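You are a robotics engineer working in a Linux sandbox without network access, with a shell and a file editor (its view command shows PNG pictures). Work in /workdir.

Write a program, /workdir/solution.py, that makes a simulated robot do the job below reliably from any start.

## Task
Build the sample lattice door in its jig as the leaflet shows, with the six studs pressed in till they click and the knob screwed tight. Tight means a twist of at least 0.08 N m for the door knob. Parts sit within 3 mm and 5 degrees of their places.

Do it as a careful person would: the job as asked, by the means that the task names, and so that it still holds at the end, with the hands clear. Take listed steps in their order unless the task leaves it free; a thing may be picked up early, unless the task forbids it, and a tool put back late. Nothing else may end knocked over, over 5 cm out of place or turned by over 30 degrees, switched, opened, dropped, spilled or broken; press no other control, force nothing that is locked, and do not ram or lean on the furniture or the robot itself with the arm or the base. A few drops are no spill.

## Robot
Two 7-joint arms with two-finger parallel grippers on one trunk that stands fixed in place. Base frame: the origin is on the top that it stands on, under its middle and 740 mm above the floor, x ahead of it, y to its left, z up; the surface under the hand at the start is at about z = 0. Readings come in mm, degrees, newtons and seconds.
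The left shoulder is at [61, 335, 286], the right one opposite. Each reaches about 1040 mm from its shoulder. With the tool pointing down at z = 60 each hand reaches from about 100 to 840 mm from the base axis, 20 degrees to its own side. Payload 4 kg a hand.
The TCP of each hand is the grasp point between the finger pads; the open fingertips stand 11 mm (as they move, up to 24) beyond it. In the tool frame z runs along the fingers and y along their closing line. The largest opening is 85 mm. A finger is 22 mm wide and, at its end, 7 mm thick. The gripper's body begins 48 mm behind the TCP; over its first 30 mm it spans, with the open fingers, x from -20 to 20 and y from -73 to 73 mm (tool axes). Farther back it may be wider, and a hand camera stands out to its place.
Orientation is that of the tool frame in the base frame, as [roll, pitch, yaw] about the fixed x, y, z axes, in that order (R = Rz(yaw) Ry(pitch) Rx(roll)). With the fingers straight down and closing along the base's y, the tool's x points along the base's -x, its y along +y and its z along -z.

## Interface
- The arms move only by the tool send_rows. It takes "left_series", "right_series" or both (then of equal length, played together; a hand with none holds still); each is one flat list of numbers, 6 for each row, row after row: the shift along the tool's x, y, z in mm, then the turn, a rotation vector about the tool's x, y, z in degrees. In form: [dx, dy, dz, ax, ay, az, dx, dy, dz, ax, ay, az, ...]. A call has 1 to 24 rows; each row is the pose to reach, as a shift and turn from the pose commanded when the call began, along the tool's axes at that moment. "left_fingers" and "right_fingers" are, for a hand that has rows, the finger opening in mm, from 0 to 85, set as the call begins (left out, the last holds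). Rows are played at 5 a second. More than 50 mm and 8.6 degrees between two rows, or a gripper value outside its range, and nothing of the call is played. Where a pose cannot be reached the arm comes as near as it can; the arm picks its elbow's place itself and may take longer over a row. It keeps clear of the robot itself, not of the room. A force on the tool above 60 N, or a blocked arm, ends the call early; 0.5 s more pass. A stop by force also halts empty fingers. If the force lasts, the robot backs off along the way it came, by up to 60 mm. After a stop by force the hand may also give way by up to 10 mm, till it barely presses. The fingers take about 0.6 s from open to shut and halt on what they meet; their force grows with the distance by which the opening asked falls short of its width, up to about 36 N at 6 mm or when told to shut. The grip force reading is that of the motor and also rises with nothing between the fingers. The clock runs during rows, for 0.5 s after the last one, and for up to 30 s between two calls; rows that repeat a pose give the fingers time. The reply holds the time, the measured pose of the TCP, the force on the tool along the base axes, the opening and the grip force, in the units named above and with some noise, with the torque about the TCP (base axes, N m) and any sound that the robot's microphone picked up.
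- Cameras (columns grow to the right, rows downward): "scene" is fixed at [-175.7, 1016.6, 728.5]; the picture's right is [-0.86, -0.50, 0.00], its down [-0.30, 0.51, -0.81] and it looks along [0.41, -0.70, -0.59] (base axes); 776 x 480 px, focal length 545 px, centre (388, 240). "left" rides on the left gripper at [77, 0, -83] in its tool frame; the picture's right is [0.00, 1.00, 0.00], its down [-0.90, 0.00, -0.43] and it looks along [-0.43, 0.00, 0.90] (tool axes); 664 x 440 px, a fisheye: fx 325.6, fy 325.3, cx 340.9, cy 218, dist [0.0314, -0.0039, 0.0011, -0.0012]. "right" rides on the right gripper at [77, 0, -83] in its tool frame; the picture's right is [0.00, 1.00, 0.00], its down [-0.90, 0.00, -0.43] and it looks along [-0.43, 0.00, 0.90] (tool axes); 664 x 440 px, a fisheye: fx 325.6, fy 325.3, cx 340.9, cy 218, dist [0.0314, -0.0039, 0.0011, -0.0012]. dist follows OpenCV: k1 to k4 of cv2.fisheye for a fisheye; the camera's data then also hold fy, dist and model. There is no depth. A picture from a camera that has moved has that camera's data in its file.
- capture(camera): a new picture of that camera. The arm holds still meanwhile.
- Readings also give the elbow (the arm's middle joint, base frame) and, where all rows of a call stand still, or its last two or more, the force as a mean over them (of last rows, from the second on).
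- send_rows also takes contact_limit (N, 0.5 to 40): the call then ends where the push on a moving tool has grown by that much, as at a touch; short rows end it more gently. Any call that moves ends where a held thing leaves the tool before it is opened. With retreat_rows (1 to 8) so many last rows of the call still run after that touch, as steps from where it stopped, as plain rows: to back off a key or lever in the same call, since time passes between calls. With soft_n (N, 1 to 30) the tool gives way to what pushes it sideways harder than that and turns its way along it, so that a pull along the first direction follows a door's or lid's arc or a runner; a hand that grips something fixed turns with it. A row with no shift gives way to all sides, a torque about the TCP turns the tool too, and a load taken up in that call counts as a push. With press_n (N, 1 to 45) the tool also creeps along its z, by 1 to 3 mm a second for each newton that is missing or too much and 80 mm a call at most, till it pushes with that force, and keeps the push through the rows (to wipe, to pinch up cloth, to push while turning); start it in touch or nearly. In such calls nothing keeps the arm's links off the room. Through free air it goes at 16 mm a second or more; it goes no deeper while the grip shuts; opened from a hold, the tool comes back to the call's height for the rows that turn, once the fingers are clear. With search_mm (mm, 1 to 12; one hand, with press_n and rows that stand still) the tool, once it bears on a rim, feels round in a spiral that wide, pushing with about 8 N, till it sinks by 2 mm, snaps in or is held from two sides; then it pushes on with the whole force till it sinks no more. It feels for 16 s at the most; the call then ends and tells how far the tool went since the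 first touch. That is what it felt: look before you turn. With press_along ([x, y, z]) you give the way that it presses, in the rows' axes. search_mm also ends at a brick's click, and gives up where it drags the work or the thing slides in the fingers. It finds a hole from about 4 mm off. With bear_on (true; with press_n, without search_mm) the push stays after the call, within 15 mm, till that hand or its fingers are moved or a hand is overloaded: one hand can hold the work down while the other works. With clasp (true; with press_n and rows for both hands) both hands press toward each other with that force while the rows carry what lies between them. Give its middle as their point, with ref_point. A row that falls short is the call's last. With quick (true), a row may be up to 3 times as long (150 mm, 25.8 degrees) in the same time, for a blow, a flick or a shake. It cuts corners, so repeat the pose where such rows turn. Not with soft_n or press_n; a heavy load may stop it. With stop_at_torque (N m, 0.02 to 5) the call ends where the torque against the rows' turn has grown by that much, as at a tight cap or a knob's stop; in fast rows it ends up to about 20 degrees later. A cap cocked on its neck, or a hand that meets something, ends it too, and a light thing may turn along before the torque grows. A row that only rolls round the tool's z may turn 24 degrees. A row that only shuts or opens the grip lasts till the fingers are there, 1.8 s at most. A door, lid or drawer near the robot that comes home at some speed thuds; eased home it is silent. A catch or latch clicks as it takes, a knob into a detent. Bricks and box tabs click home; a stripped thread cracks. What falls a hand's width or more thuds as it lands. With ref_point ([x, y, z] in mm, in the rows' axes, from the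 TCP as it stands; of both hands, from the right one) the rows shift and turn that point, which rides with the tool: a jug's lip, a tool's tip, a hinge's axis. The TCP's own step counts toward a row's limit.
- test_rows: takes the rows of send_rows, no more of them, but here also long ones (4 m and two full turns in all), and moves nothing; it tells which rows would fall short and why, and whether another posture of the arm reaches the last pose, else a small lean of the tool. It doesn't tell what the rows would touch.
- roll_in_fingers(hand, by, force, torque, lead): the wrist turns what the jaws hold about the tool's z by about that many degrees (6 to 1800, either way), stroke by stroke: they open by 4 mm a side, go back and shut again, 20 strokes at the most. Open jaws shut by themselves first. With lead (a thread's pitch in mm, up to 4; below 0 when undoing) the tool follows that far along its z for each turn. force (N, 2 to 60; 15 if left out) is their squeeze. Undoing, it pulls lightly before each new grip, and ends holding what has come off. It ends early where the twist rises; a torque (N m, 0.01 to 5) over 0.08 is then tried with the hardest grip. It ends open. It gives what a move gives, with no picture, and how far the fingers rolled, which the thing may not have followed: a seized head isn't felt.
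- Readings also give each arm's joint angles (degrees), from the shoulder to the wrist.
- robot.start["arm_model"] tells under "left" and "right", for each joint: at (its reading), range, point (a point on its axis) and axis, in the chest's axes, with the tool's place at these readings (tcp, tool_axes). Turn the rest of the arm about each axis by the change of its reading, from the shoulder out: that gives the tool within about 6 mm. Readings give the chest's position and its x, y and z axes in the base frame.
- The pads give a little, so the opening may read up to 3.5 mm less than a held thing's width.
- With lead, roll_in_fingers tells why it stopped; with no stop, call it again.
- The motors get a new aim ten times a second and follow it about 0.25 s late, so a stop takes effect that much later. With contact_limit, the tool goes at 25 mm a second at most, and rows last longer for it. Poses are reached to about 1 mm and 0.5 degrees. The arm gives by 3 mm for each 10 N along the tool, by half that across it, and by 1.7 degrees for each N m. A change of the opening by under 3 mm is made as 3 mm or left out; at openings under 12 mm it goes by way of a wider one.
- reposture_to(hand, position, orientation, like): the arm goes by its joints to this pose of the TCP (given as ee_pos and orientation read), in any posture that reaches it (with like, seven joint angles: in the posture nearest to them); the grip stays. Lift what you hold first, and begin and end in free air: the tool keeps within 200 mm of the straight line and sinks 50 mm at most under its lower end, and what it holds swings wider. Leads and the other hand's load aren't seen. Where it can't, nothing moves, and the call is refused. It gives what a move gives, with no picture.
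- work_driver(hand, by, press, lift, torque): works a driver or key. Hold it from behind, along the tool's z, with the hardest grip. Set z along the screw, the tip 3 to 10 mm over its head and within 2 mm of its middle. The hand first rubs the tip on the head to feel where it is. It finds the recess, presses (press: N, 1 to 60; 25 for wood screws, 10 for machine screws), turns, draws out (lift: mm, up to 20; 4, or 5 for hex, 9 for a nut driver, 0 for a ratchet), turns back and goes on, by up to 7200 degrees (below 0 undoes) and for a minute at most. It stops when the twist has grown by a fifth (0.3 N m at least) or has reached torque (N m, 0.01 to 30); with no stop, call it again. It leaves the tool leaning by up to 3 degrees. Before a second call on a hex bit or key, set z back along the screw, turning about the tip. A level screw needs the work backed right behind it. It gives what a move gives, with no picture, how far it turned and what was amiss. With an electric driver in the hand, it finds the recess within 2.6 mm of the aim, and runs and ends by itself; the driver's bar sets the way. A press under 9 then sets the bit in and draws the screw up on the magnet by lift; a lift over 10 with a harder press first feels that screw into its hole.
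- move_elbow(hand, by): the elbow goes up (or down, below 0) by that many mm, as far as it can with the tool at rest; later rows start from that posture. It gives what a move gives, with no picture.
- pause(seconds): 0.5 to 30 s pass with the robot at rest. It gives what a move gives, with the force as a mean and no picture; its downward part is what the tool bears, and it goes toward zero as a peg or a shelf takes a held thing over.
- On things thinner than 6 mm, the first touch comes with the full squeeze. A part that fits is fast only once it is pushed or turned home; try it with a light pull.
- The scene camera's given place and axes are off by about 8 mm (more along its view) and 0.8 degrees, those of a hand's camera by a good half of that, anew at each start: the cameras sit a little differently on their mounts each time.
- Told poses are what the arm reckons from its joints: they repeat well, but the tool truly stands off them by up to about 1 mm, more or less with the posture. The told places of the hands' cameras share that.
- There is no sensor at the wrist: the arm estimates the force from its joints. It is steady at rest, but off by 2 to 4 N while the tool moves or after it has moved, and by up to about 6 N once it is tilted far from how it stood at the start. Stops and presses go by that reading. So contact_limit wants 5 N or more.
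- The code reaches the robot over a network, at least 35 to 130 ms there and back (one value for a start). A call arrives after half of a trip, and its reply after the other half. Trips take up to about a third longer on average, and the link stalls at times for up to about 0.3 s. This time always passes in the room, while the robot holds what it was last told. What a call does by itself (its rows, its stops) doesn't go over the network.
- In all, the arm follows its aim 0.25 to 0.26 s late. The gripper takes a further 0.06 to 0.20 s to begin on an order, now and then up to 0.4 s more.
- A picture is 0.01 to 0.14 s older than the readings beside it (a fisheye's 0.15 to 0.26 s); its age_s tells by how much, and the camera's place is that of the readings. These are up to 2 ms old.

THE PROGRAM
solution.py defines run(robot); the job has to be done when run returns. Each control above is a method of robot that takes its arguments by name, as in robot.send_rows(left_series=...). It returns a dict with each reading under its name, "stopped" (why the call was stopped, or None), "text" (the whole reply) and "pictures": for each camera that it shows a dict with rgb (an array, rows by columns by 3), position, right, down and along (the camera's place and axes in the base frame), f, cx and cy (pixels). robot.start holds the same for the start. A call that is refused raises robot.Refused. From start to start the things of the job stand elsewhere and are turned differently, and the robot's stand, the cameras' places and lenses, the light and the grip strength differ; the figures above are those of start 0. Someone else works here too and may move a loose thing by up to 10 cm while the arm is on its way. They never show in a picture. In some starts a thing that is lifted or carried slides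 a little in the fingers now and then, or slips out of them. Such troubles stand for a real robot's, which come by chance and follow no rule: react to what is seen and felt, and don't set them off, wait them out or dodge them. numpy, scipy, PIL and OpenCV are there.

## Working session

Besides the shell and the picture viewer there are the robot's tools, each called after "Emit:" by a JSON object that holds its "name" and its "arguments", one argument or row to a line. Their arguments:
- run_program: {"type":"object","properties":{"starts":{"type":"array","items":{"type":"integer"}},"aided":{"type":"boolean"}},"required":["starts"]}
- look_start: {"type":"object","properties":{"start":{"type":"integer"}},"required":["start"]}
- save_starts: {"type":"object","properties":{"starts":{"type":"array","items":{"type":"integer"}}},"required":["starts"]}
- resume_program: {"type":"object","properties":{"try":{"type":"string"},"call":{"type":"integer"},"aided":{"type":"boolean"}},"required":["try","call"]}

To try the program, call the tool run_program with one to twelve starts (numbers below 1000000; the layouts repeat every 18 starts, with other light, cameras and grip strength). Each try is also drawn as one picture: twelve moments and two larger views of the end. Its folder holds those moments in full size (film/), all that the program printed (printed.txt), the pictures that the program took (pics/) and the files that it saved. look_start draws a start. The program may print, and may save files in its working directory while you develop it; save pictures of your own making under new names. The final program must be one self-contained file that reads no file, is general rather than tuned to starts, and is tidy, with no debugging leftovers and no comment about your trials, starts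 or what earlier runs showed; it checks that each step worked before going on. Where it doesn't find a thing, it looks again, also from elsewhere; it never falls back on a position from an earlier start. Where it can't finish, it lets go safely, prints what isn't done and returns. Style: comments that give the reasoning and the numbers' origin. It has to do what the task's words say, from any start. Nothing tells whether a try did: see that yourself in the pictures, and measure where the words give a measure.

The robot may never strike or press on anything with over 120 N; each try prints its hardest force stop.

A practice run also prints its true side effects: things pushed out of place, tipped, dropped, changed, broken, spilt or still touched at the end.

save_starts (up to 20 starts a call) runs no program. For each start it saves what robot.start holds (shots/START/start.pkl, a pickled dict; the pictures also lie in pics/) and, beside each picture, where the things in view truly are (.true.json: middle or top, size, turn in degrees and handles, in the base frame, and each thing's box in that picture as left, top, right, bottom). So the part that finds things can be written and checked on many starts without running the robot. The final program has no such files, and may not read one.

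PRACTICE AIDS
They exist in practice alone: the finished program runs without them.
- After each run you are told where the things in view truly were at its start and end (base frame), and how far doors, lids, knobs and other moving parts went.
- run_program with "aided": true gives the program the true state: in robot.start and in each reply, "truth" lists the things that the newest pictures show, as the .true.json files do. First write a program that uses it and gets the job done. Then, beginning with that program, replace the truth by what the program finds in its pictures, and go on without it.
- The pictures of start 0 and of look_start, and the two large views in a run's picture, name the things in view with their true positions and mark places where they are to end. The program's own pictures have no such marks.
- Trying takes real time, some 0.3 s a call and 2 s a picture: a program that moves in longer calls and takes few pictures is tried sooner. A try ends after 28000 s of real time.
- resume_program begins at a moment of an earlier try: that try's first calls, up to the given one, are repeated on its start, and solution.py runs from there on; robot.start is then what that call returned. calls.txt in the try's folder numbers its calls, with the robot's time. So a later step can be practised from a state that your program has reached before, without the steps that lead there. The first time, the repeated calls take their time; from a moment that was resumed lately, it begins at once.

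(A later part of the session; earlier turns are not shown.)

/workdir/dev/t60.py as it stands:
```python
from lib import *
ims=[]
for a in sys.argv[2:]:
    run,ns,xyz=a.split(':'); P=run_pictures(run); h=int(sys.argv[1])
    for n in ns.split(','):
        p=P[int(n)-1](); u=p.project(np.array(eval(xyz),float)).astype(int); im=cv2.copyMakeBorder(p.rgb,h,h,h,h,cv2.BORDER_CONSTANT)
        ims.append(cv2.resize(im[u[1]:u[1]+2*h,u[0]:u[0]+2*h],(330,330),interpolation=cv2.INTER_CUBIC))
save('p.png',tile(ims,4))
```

```bash
cd /workdir; awk '/TEST drop/{p=1} p' runs/023_start3/log.txt | grep -v "fits\|proposal\|aligned\|misfit\|in hand\|touched\|lowered\|gripped" | cut -c1-150 | sed -n 1,62p | grep -v "^ *[0-9.]* *\. r"; for s in 12 16; do echo == $s; awk '/DROPPED/{p=1} p' runs/023_start$s/log.txt | grep -v "fits\|proposal\|aligned\|picture\|misfit\|in hand\|touched\|lowered\|gripped" | grep -v "  \. " | cut -c1-130 | grep -v "inspected short\|inspected long"; done | head -120
```

```text
 701.7 TEST drop knob [ 337.7 -193.4   54.9] 114 14
 703.0 MISHAP left the tool (test)
 703.0 DROPPED knob [ 338.5 -194.    55. ]
 707.6   picture 60 right
 709.6   picture 61 right
 709.6 tumbled [ 326.3 -200.9   17.4] -0.54 0.6 37.36 15
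 709.6 tumbled [ 313.6 -196.8   17.2] 0.47 0.46 9.09 37.36
 709.6 tumbled [ 325.6 -200.7   19.3] -0.38 0.6 35.33 37.36
 741.5   picture 62 right
 744.0   picture 63 right
 744.0 tumbled [ 326.4 -200.9   19. ] -0.42 0.69 46.24 48.91
 744.0 tumbled [ 319.4 -201.3   17.3] 0.11 0.5 17.6 48.91
 744.0 tumbled [444.7 -62.7  -1.8] 0.4 0.26 -16.64 48.91
 744.0 found knob [ 326.  -200.9   21.6] 178.9 0.65 90
 776.1   picture 64 right
 776.1 inspected knob 90 [-0.4  0.2  2.6 -0.1  0.5  1. ] 0.67 16.68
 788.1   picture 65 right
 800.5 PLAN knob left detour [ 325.4 -201.2   24.1] [-9.8  0.  33.6] 18.5
 819.0   . l [572.9 288.8 161.5] d [ 0.8 -1.5  1.4] 0.1 F [2.6 1.  2.1] w 50.5 {'left_fi': 50.0} [-14  39 -36  86  29  62   6] 
 823.8   . l [ 320.6 -201.    94.7] d [-1.3 -0.   0.7] 0.3 F [3.  0.8 0.2] w 50.5 {'left_fi': 50.0} [ 42  61 -57  73  58  73  78] 
 823.8   picture 66 left
 823.8 inspected knob 90 [  7.7  -0.2  -6.6  -0.7 -21.9   3.3] 0.55 3.31
 830.5   . l [ 299.7 -150.6  117.4] d [-0.5  0.2  1.4] 0.2 F [ 0.6 -0.3  0. ] w 85.3 {'left_fi': 85.0} [ 40  41 -38  97  39  41 -32] 
 830.5   picture 67 left
 830.5 inspected knob 90 [-0.2  0.6 -0.4 -0.2 -0.2 -0.1] 0.47 1.0
 839.5   . l [ 374.9 -176.6  116.8] d [-0.9 -0.6  0.8] 0.2 F [ 1.2 -0.4  0.6] w 85.3 {'left_fi': 85.0} [ 28  66 -65  64  44  77  73] 
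 839.5   picture 68 left
 839.5 inspected knob 90 [-0.1  0.6 -0.6 -0.2 -0.1 -0.1] 0.53 14.33
 849.5   . l [ 321.5 -202.6   94.9] d [-0.7 -0.9  0.9] 0.2 F [ 2.7  1.6 -0.9] w 50.5 {'left_fi': 50.0} [ 41  62 -60  73  60  74  78] 
 850.5   . l [ 313.5 -202.    80.2] d [-0.5 -0.3  1.4] 0.2 F [ 1.7 -0.7  0.3] w 36.5 {'left_fi': 36.0} [ 42  63 -59  75  60  73  76] 
 851.5   . l [ 313.4 -202.1   80.2] d [-0.6 -0.4  1.4] 0.2 F [ 1.7 -0.7  0.4] w 36.5  [ 42  63 -59  74  60  73  76] 
 852.4   . l [ 313.6 -202.1   78. ] d [-0.4 -0.4 -0.8] 0.2 F [1.8 0.4 0.3] w 36.5  [ 42  63 -59  75  60  72  76] 
 853.4   . l [ 313.7 -202.2   78.3] d [-0.3 -0.5 -0.5] 0.2 F [1.8 0.4 0.3] w 36.5  [ 42  63 -59  75  60  72  76] 
 855.2   . l [ 322.2 -201.9   57.6] d [-0.  -0.2 -0.8] 0.3 F [1.4 1.9 0.2] w 36.5 {'contact': 7} [ 42  64 -57  74  62  71  76] 
 856.4   . l [ 321.9 -204.1   65.4] d [-0.3 -2.4  7. ] 0.5 F [ 0.6  2.  10.9] w 0.0 {'left_fi': 0.0} [ 42  64 -58  74  62  71  76] 
 858.0   . l [ 321.9 -204.1   65.7] d [0.  0.  0.3] 0.0 F [ 1.8  2.2 -0.3] w 36.0 {'left_fi': 36.0} [ 42  64 -58  74  61  71  76] 
 858.0 MISHAP the fingers did not close on the knob as they should
 859.6   . l [ 322.1 -202.3   94.4] d [ 0.2  1.8 -7.2] 0.5 F [0.  1.1 0. ] w 36.0  [ 42  62 -58  73  59  74  78] 
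 859.6 PLAN knob left detour [ 325.7 -201.8   23.6] [-9.8 -0.  33.6] 18.5
 867.2   . l [ 322.1 -202.1   94. ] d [-0.1 -0.4  0. ] 0.3 F [1.5 2.7 2. ] w 49.9 {'left_fi': 50.0} [ 54  50 -24  74  30  59 -86] 
 868.2   . l [ 322.5 -201.9   94. ] d [ 0.3 -0.2  0. ] 0.4 F [1.5 2.7 2. ] w 49.9 {'left_fi': 50.0} [ 54  50 -24  74  30  59 -86] 
== 12
 404.0 DROPPED long bar [435.9 -72.4  27.3]
 419.2 found long bar [436.  -73.4   0.3] 94.0 0.58 0
 437.8 PLAN long bar right seat [436.  -73.4   0.3] [-0.  -0.  27.4] 0.0
 481.6 PLAN long bar right seat [377.3 -96.9  -0. ] [-0.  -0.  27.4] 0.0
 522.5 PLAN short bar right seat [119.   99.4   0.6] [ 0.   0.  27.4] 0.0
 551.3 rubbed -0.02
 571.0 PLAN short bar right seat [ 578.  -191.     0.2] [ 0.   0.  27.4] 0.0
 590.7 MISHAP the right arm was stopped: stopped in row 9 (right hand): the held thing left the tool; the commanded pose is now th
 590.7 DROPPED short bar [ 468.2 -137.5   55.1]
 618.4 found short bar [ 468.7 -137.7   -0.1] 38.4 0.58 0
 618.4 PLAN short bar right seat [ 468.7 -137.7   -0.1] [ 0.   0.  27.4] 0.0
 666.5 PLAN short bar right seat [189.2 -32.1   0.8] [-4.3  0.  29. ] 5.0
 735.3 inspected knob 0 [ 0.4 -1.7  0.1  0.  -0.   0.1] 0.76 inf
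 735.3 MISHAP no arm can take a knob to its place
 737.9 PLAN knob right seat [ 86.1 -33.4   0.1] [  8.7 -15.   40.2] 22.5
 741.1 inspected knob 0 [ 0.3 -0.3 -0.  -0.  -0.  -0. ] 0.79 inf
 754.5 TEST drop knob [336.3 146.7  55.7] 74 12
 755.3 MISHAP left the tool (test)
 755.3 DROPPED knob [336.2 145.4  55. ]
 781.7 tumbled [321.6 145.6  18.6] 0.67 0.44 4.27 49.17
 781.7 tumbled [324.7 139.1  20.8] -0.4 0.64 43.03 49.17
 781.7 tumbled [319.3 142.   18.8] 0.35 0.47 8.58 49.17
 781.7 found knob [324.3 139.2  21.3] 178.4 0.61 90
 813.6 inspected knob 90 [-3.3  0.4  4.3 -0.2 -0.2  1.4] 0.63 16.19
 813.6 MISHAP no arm can take a knob to its place
 813.6 PLAN knob right detour [325.8 138.7  26.5] [-9.8  0.  33.6] 18.5
 826.3 inspected knob 180 [  8.9  -0.2  -6.6  -0.1 -21.9   0.2] 0.58 3.67
 832.4 inspected knob 90 [ 3.   0.  -4.  -0.2  0.3 -1.9] 0.5 5.98
 873.0 inspected knob 90 [ 3.3 -0.4 -4.3 -0.2  0.  -2.7] 0.58 33.0
 884.9 inspected knob 90 [-3.4  0.3  4.7  0.7  0.1  2.7] 0.63 17.46
 910.8 PLAN knob right detour [325.6 138.7  26.8] [-9.8  0.  33.6] 18.5
 917.3 inspected knob 180 [  9.3  -0.   -7.4  -0.4 -21.8   0.3] 0.58 5.39
 922.2 inspected knob 90 [ 3.6 -0.6 -3.4 -0.7 -0.5 -2. ] 0.49 4.86
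 930.5 inspected knob 90 [ 1.4 -0.4 -2.7  0.4 -0.6 -2. ] 0.51 19.16
 938.5 inspected knob 90 [-0.7  0.1  1.4 -0.6  0.8  1.3] 0.62 15.03
 958.8 PLAN knob right detour [325.5 138.9  25.4] [-3.4  0.  31.6] 11.0
 965.5 inspected knob 180 [  6.5  -0.4  -5.7  -0.7 -22.1   0.1] 0.64 7.91
 975.5 MISHAP the fingers did not close on the knob as they should
 977.0 PLAN knob right ROLLED [321.6 139.3  17.7] [ 0.  0. 46.] 0.0
 979.3 inspected knob 0 [  0.4   2.8 -17.7   0.2   0.1  -0. ] 0.57 2.92
 984.2 inspected knob 0 [  1.    1.1 -17.7   0.2   0.1   0.1] 0.43 0.94
 993.3 inspected knob 90 [  5.3   1.    9.8   4.3 -21.3   0.5] 0.44 6.31
1016.3 MISHAP the fingers did not close on the knob as they should
1018.1 PLAN knob right detour [316.3 138.3  27.5] [ 0.6  0.  31.6] 7.0
1026.3 inspected knob 0 [-11.3  -1.6 -25.   -4.1  21.4  -0.8] 0.53 0.25
1031.8 inspected knob 0 [-11.3  -1.7 -25.   -4.1  21.4  -0.7] 0.48 2.14
1041.5 inspected knob 90 [ 1.4  0.8  3.3 -4.3  0.1  1.4] 0.45 1.68
1052.8 inspected knob 90 [-10.8  -2.2 -25.2  33.    6.7 174.9] 0.66 1.12
1060.0 inspected knob 90 [-0.1  0.7  0.  -0.  -0.  -1.5] 0.7 0.88
1065.9 inspected knob 90 [ -0.7  -0.2  30.6  33.5  -0.  176.8] 0.49 3.78
1075.4 inspected knob 90 [ -0.8   0.3  31.1  33.4   0.7 175.3] 0.46 0.04
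1087.3 inspected knob 90 [ -0.8   0.3  31.1  33.4   0.7 175.3] 0.46 0.04
1087.3 MISHAP no arm can take a knob to its place
1087.3 PLAN knob right detour [316.3 139.1  31.1] [12.9  0.  29.8] 18.0
1104.3 inspected knob 0 [-20.1   1.1 -25.5  -0.8  21.5  -0.1] 0.53 6.66
1109.8 inspected knob 90 [ 0.2 -1.5 25.6 -1.  21.8  1.2] 0.6 15.67
1109.8 MISHAP no arm can take a knob to its place
1109.8 PLAN knob right detour [325.5 138.5  25.6] [-7.4  0.  31.6] 15.0
1121.7 inspected knob 180 [  5.5   0.4  -6.7  -0.4 -21.8  -0.4] 0.63 7.45
1133.0 MISHAP the fingers did not close on the knob as they should
1134.6 PLAN knob right ROLLED [322.8 138.4  17.3] [-0.  0. 46.] 0.0
1136.6 inspected knob 90 [  2.7 -10.6 -17.5   0.1  -1.8 173.9] 0.72 2.26
1142.8 inspected knob 90 [ 2.4 -2.6 -0.9  1.1  0.2  4.7] 0.51 19.54
1173.6 PLAN short bar right seat [464.6  99.5   0. ] [-0.  -0.  27.4] 0.0
1202.4 rubbed -0.52
1222.9 PLAN short bar right seat [464.8 279.5   0. ] [ 4.3  0.  29. ] 5.0
1266.7 rubbed 1.87
1281.3 rubbed 5.84
1295.4 rubbed 1.39
1314.8 PLAN knob right seat [164.6  99.9   0. ] [ 1.3  0.  28.1] 5.0
1317.0 inspected knob 180 [-4.1  0.8  0.   0.  -0.   0. ] 0.6 4.89
1320.2 inspected knob 90 [-1.1  0.6  0.1  0.   0.  -1.6] 0.56 21.35
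1333.6 TEST drop knob [318.4 122.1  72.9] 97 -7
1334.9 MISHAP left the tool (test)
1334.9 DROPPED knob [318.1 122.4  73.2]
1341.6 tumbled [323.1  97.3  16.9] -0.26 0.69 48.45 15
1341.6 tumbled [324.6  90.2  17.3] -0.6 0.37 -4.39 48.45
1341.6 tumbled [323.2  97.3  16.8] -0.26 0.68 47.92 48.45
1341.6 found knob [323.1  97.3  16.9] -161.3 0.69 90
1373.7 inspected knob 90 [-0.1  0.3  1.4  0.  -1.7  0.4] 0.69 inf
1402.5 inspected knob 90 [-0.6 -0.5 -0.  -0.   2.9 -1.2] 0.69 inf
1421.8 MISHAP the right arm was stopped: stopped in row 11 (right hand): the held thing left the tool; the commanded pose is now t
1421.8 DROPPED short bar [192.2 160.2  55.1]
1429.1 found short bar [187.9 160.7   0.2] 76.7 0.6 0
1436.8 inspected knob 90 [-0.1  0.5 -0.1 -0.   0.7  0.7] 0.67 inf
1467.8 inspected knob 90 [-0.1 -0.  -0.5  0.   0.8 -0.6] 0.67 inf
1497.5 inspected knob 90 [ 0.4 -1.   0.2 -0.   1.9 -1.8] 0.11 inf
1500.5 inspected knob 90 [ 0.3 -1.   0.3  0.   2.3 -2.2] 0.11 inf
1504.3 inspected knob 90 [ 1.3  0.1  1.3 -0.1 -3.3  3.5] 0.11 inf
1506.8 inspected knob 90 [ 1.4 -0.2  0.7 -0.1 -2.4  1.8] 0.11 inf
1510.4 tumbled [323.7  91.6  18.1] -0.45 0.61 38.12 23.95
1510.4 tumbled [329.4  96.7  14.6] 0.77 0.29 -7.92 38.12
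1510.4 tumbled [330.1  92.2  12.4] -0.85 0.39 -0.92 38.12
1510.4 found knob [323.7  91.6  18.1] -168.3 0.6 90
1510.4 PLAN knob right detour [323.7  91.6  18.1] [-5.1 -2.1 33.2] 51.5
1543.4 inspected knob 90 [-1.6  0.7  0.6 -0.   9.4 -1.3] 0.63 inf
1556.0 inspected knob 90 [ 1.8 -0.9 -0.4 -0.  -8.   1.1] 0.68 inf
1587.5 inspected knob 90 [ 0.7  0.1 -0.4 -0.  -1.5 -1.5] 0.67 inf
1602.8 tumbled [323.8  89.6  17.8] -0.41 0.67 47.52 30.21
1602.8 tumbled [314.8  89.3  15. ] -0.09 0.36 -7.33 47.52
1602.8 tumbled [323.8  89.6  17.8] -0.41 0.67 47.49 47.52
1602.8 found knob [323.8  89.6  17.8] -173.6 0.67 90
1602.8 PLAN knob right detour [323.8  89.6  17.8] [-5.1 -2.1 33.2] 51.5
1636.1 inspected knob 90 [ 1.2 -1.4 -1.9  0.  -3.3  0.3] 0.53 inf
1709.8 PLAN long bar left seat [304.5 -20.3   0. ] [ 0.   0.  27.4] 0.0
== 16
 677.2 DROPPED knob [323.6  35.8  55. ]
 682.7 tumbled [331.5  43.7  22.4] 0.4 0.69 50.78 53.99
 682.7 tumbled [331.7  43.9  22.8] 0.42 0.69 51.8 53.99
 682.7 tumbled [322.8  38.8  18.6] 0.46 0.45 6.64 53.99
 682.7 found knob [336.3  39.3  24.3] 53.5 0.65 90
 714.7 inspected knob 0 [-1.8  1.8 -5.1  5.6  7.6  2.6] 0.7 1.73
 720.7 inspected knob 90 [ 1.8 -1.5  4.1  0.2  1.   1.6] 0.66 3.3
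 730.8 inspected knob 90 [ 1.8 -1.1  3.1  0.2 -0.3 -0.3] 0.7 17.83
 764.6 PLAN knob left detour [336.5  39.8  28. ] [-1.2 -9.8 29.2] 47.5
 785.3 inspected knob 0 [-1.8  5.5 -8.1  4.3  1.7  0.5] 0.41 0.66
 797.4 inspected knob 90 [-0.4  3.1 -0.7  6.5 -1.5  1.7] 0.53 6.55
 821.4 MISHAP the fingers did not close on the knob as they should
 823.2 PLAN knob left detour [334.6  41.6  26.2] [16.1 -5.  29.7] 40.0
```

```bash
cd /workdir; g(){ awk -v t=$2 -v u=$3 '$1+0>=t && $1+0<=u' runs/023_start$1/log.txt | grep -v "fits\|proposal\|aligned\|picture\|misfit\|in hand\|touched\|lowered\|gripped\|tumbled" | grep -v "  \. " | cut -c1-130; }; echo 16; g 16 1300 1760 | tail -32; echo 9;  g 9 500 1910 | grep -v "inspected\|PLAN" ; echo 15; g 15 500 1910 | grep -v "inspected\|PLAN"
```

```text
16
1303.7 MISHAP the left arm was stopped: stopped in row 6 (left hand): the held thing left the tool; the commanded pose is now the 
1303.7 DROPPED short bar [341.2 -17.   54.7]
1309.3 found short bar [340.7 -13.   34.9] 32.1 0.67 0
1343.3 PLAN short bar left seat [340.7 -13.   34.9] [41.  -0.  27.4] 13.67
1347.9 inspected short bar 0 [-0.8 -0.4 -1.1 -1.8 -0.1  0.2] 0.51 3.3
1356.2 inspected short bar 0 [-0.6 -0.6 -1.1 -2.4  0.   0.2] 0.7 13.03
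1387.4 inspected short bar 0 [-0.  -0.3  0.4  0.8 -0.4 -0. ] 0.7 2.35
1391.6 inspected short bar 0 [-0.1 -0.2  0.4  0.8 -0.9 -0.1] 0.71 1.55
1397.7 inspected short bar 0 [ 0.  -0.3  0.2  0.3 -0.8  0. ] 0.7 14.29
1397.7 MISHAP no arm can take a short bar to its place
1397.7 PLAN knob left detour [328.   42.9  26.8] [ 8.6 -0.  35.1] 18.5
1408.7 inspected knob 90 [-10.4   0.   -9.   -2.8  38.2   2.3] 0.53 6.45
1415.2 inspected knob 90 [ 1.8  1.   0.5  0.7 -0.2  2.4] 0.69 11.6
1445.0 inspected knob 90 [ 0.5 -0.7  0.3 -0.6 -0.8 -0.5] 0.69 17.93
1480.4 inspected knob 90 [-0.  -0.5 -0.5  0.  -1.2  0.5] 0.69 11.85
1506.6 inspected knob 90 [-0.3  0.8  0.1  0.   0.3 -0.4] 0.69 17.47
1534.0 inspected knob 90 [ 0.2 -0.2 -0.2  0.1  1.   0.4] 0.68 11.02
1556.6 PLAN knob right detour [326.7  38.8  14.2] [-7.4 -0.  27.6] 11.0
1576.6 inspected knob 90 [-0.6 -0.4  0.5 -0.   0.1 -0.1] 0.63 18.54
1602.1 PLAN long bar right seat [ 465.6 -220.2    0. ] [-0.  -0.  27.4] 0.0
1607.7 inspected long bar 0 [-0.4  0.5 -0.   0.  -0.   0.1] 0.62 9.44
1644.1 PLAN long bar right seat [ 125.5 -100.5    0. ] [-4.3  0.  29. ] 5.0
1652.0 inspected long bar 0 [ 0.7  1.  -0.   0.   0.  -0.5] 0.64 11.08
1674.5 rubbed -1.49
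1703.9 PLAN short bar right seat [465.4  19.8   0. ] [ 0.   0.  27.4] 0.0
1706.6 inspected short bar 0 [-0.8 -0.  -0.  -0.   0.   0.4] 0.6 7.2
9
 502.9 found stud [254.7 280.4  17. ] 71.8 0.68 0
 598.5 TEST drop stud [227.4  36.8  70.9] 133 -47
 599.8 MISHAP left the tool (test)
 599.8 DROPPED stud [227.6  36.7  71.2]
 607.2 found stud [288.   37.5  13.1] -164.1 0.66 0
 748.9 TEST drop stud [325.4 297.9  71.1] -128 51
 750.1 MISHAP left the tool (test)
 750.1 DROPPED stud [325.7 297.9  71.2]
 766.7 found stud [318.4 291.9  18.1] -125.3 0.71 0
 997.5 MISHAP the left arm was stopped: stopped in row 12 (left hand): the held thing left the tool; the commanded pose is now the
 997.5 DROPPED stud [336.5 505.6  55.2]
1004.2 found stud [317.6 477.3   0. ] 62.2 0.72 0
1152.6 TEST drop stud [238.  192.1  71.3] -23 -36
1153.9 MISHAP left the tool (test)
1153.9 DROPPED stud [238.5 192.2  71.2]
1215.8 gone short bar [ 197.1 -114.6    0.5]
1215.8 found short bar [ 240.7 -146.5    0. ] -44.5 0.59 0
1236.1 found stud [ 432.1 -361.2   -0. ] -149.7 0.44 0
1262.1 gone stud [ 432.1 -361.2   -0. ]
1309.2 found stud [316.9 292.3  18.6] -127.8 0.69 0
1341.2 found stud [161.4 324.9  -0. ] -165.6 0.72 0
1422.5 gone stud [161.4 324.9  -0. ]
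1428.5 found stud [228.9 -23.8  -0. ] -179.7 0.48 0
1458.8 gone stud [228.9 -23.8  -0. ]
1458.8 found stud [377.8  43.3  -0. ] 59.8 0.73 0
1468.3 gone stud [377.8  43.3  -0. ]
1473.8 found stud [378.1 284.5  -0. ] -109.4 0.44 0
1482.1 gone stud [378.1 284.5  -0. ]
1485.7 found stud [ 435. -360.   -0.] 43.6 0.58 0
1508.8 gone stud [ 435. -360.   -0.]
1508.8 found stud [ 410.9 -330.2   -0. ] -136.3 0.5 0
1559.5 MISHAP the fingers did not close on the stud as they should
1610.8 gone knob [ 422.  -343.2    0.1]
1610.8 gone stud [ 454.7 -190.4    0. ]
1610.8 found stud [ 433.  -204.2   -0. ] -97.9 0.44 0
1610.8 found knob [ 450.7 -200.9    0.1] -90.0 0.75 0
15
 536.9 TEST drop stud [364.2 442.7  71.2] -23 39
 538.2 MISHAP left the tool (test)
 538.2 DROPPED stud [363.  443.3  71.2]
 544.8 found stud [359.5 430.3  17.2] -97.1 0.73 0
 663.0 TEST drop stud [281.1 287.3  71.2] 133 -44
 664.3 MISHAP left the tool (test)
 664.3 DROPPED stud [280.4 287.2  71.2]
 711.0 found stud [357.7 396.8  16.9] 86.8 0.59 0
 770.5 found stud [418.5 618.   -0.1] 77.7 0.62 0
 860.1 TEST drop stud [273.6 488.5  70.7] -68 -51
 861.4 MISHAP left the tool (test)
 861.4 DROPPED stud [273.5 488.5  71.2]
 966.4 gone stud [418.5 618.   -0.1]
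1035.2 found stud [ 346.5 -120.    -0. ] -116.3 0.45 0
1129.5 gone stud [ 346.5 -120.    -0. ]
1239.3 found stud [425.8 566.2  -0. ] -61.3 0.67 0
1239.3 found stud [430.7 424.2  -0. ] -102.0 0.47 0
1253.5 gone stud [430.7 424.2  -0. ]
1253.5 found stud [379.8 616.1  -0. ] -4.0 0.43 0
1268.9 gone stud [379.8 616.1  -0. ]
1268.9 found stud [219.  588.3  -0. ] -116.0 0.46 0
1278.1 gone stud [425.8 566.2  -0. ]
1282.4 gone stud [219.  588.3  -0. ]
1416.2 found stud [ 355.9 -117.6   -0. ] -64.5 0.59 0
1432.8 gone stud [ 355.9 -117.6   -0. ]
1480.8 MISHAP no stud is to be seen
1500.1 found stud [395.9 221.1   2.9] -90.2 0.59 0
1518.2 gone stud [395.9 221.1   2.9]
1684.1 MISHAP no stud is to be seen
1699.5 found stud [622.  444.9  -0. ] -25.4 0.46 0
```

```bash
cd /workdir; g(){ awk -v t=$2 -v u=$3 '$1+0>=t && $1+0<=u' runs/023_start$1/log.txt | grep -v "fits\|proposal\|aligned\|misfit\|in hand\|touched\|lowered\|gripped" | grep -v "  \. " | cut -c1-130; }; echo 9; g 9 748 1000;  g 9 1150 1200; echo 15; g 15 660 900
```

```text
9
 748.9 TEST drop stud [325.4 297.9  71.1] -128 51
 750.1 MISHAP left the tool (test)
 750.1 DROPPED stud [325.7 297.9  71.2]
 764.7   picture 64 left
 766.7   picture 65 left
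 766.7 tumbled [318.4 291.9  18.1] 0.58 0.72 40.28 26.81
 766.7 tumbled [347.7 218.7  33.1] 0.9 0.65 16.4 40.28
 766.7 tumbled [351.6 322.5  33.6] 0.98 0.7 22.59 40.28
 766.7 found stud [318.4 291.9  18.1] -125.3 0.71 0
 798.7   picture 66 left
 801.1   picture 67 left
 801.1 PLAN stud left detour [415.8 249.5   0.1] [ 4.   0.  26.3] 0.0
 819.5   picture 68 left
 819.5 inspected stud 0 [ 0.1 -0.7 -0.1  0.   0.  -0.8] 0.75 31.6
 842.6 PLAN stud left seat [434.7 229.6   0. ] [13.1  0.  28.5] 18.0
 863.4   picture 69 left
 863.4 inspected stud 0 [ 0.9 -3.8  0.   0.   0.   0.6] 0.75 21.87
 880.1   picture 70 left
 882.6   picture 71 left
 887.7   picture 72 left
 889.8   picture 73 left
 893.7   picture 74 left
 898.3   picture 75 left
 898.3 PLAN stud left detour [444.8 288.6   0. ] [ 4.  -0.  26.3] 0.0
 934.8   picture 76 left
 934.8 inspected stud 0 [-0.1  0.9  0.  -0.  -0.  -0.6] 0.75 32.48
 973.9 PLAN stud left seat [434.7 289.6   0. ] [13.1  0.  28.5] 18.0
 987.0   picture 77 left
 987.0 inspected stud 0 [ 0.1  2.8  0.  -0.   0.   0.6] 0.73 20.72
 997.5 MISHAP the left arm was stopped: stopped in row 12 (left hand): the held thing left the tool; the commanded pose is now the
 997.5 DROPPED stud [336.5 505.6  55.2]
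1152.6 TEST drop stud [238.  192.1  71.3] -23 -36
1153.9 MISHAP left the tool (test)
1153.9 DROPPED stud [238.5 192.2  71.2]
1159.1   picture 87 left
1161.3   picture 88 left
1161.3 tumbled [243.7 193.1  15.8] 0.73 0.42 1.24 15
1161.3 tumbled [236.  191.3  11.7] -0.26 0.31 -11.82 15
1161.3 tumbled [181.4 173.    0. ] -0.95 0.0 0.0 15
1186.3   picture 89 left
1188.5   picture 90 left
1188.5 tumbled [248.3 201.4  30.4] -0.96 0.59 14.03 15
1188.5 tumbled [189.5 338.3  11.6] -0.03 0.45 1.59 15
1188.5 tumbled [350.  214.   30.9] 0.9 0.7 22.13 15
15
 663.0 TEST drop stud [281.1 287.3  71.2] 133 -44
 664.3 MISHAP left the tool (test)
 664.3 DROPPED stud [280.4 287.2  71.2]
 669.1   picture 61 left
 671.1   picture 62 left
 671.1 tumbled [274.5 283.6  22.4] 0.58 0.55 12.07 15
 671.1 tumbled [280.1 286.   14.1] 0.95 0.39 -0.96 15
 671.1 tumbled [280.5 285.7   8.4] 0.93 0.38 -1.26 15
 699.8   picture 63 left
 711.0   picture 64 left
 711.0 tumbled [357.6 396.3  17. ] -0.07 0.63 29.42 34.5
 711.0 tumbled [274.  287.2   8.5] 0.7 0.55 9.73 34.5
 711.0 tumbled [410.6 462.3   8. ] -0.4 0.5 1.55 34.5
 711.0 found stud [357.7 396.8  16.9] 86.8 0.59 0
 747.5   picture 65 left
 749.6   picture 66 left
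 749.6 PLAN stud left detour [357.7 396.8  16.9] [-1.9 -4.6 27. ] 37.52
 770.5   picture 67 left
 770.5 found stud [418.5 618.   -0.1] 77.7 0.62 0
 770.5 inspected stud 0 [ 1.2  0.3 -0.6 -0.  -0.3  0.9] 0.72 20.03
 804.2 PLAN stud left seat [464.4 360.1   0. ] [14.5  0.  28.4] 30.0
 813.2   picture 68 left
 813.2 inspected stud 0 [-0.5 -0.1  0.   0.   0.  -1.8] 0.73 19.71
 825.5   picture 69 left
 828.0   picture 70 left
 832.2   picture 71 left
 837.4   picture 72 left
 837.4 PLAN stud left seat [257.9 901.4   0. ] [14.5  0.  28.4] 30.0
 845.5   picture 73 left
 845.5 inspected stud 0 [-0.6 -0.6  0.   0.   0.  -1.1] 0.72 19.09
 860.1 TEST drop stud [273.6 488.5  70.7] -68 -51
 861.4 MISHAP left the tool (test)
 861.4 DROPPED stud [273.5 488.5  71.2]
 866.2   picture 74 left
 877.4   picture 75 left
 877.4 tumbled [278.1 513.4  16.9] 0.78 0.51 10.17 15
 877.4 tumbled [253.9 434.5  47.1] -1.0 0.2 -19.05 15
 877.4 tumbled [248.5 574.2  27.6] 0.45 0.2 -16.13 15
```

```bash
cd /workdir/dev; python3 t60.py 55 023_start9:87,88,89,90:243,195,25 023_start15:61,62,63,64:276,287,25 023_start15:74,75,76,77:278,510,22
```

```text
(no output)
```

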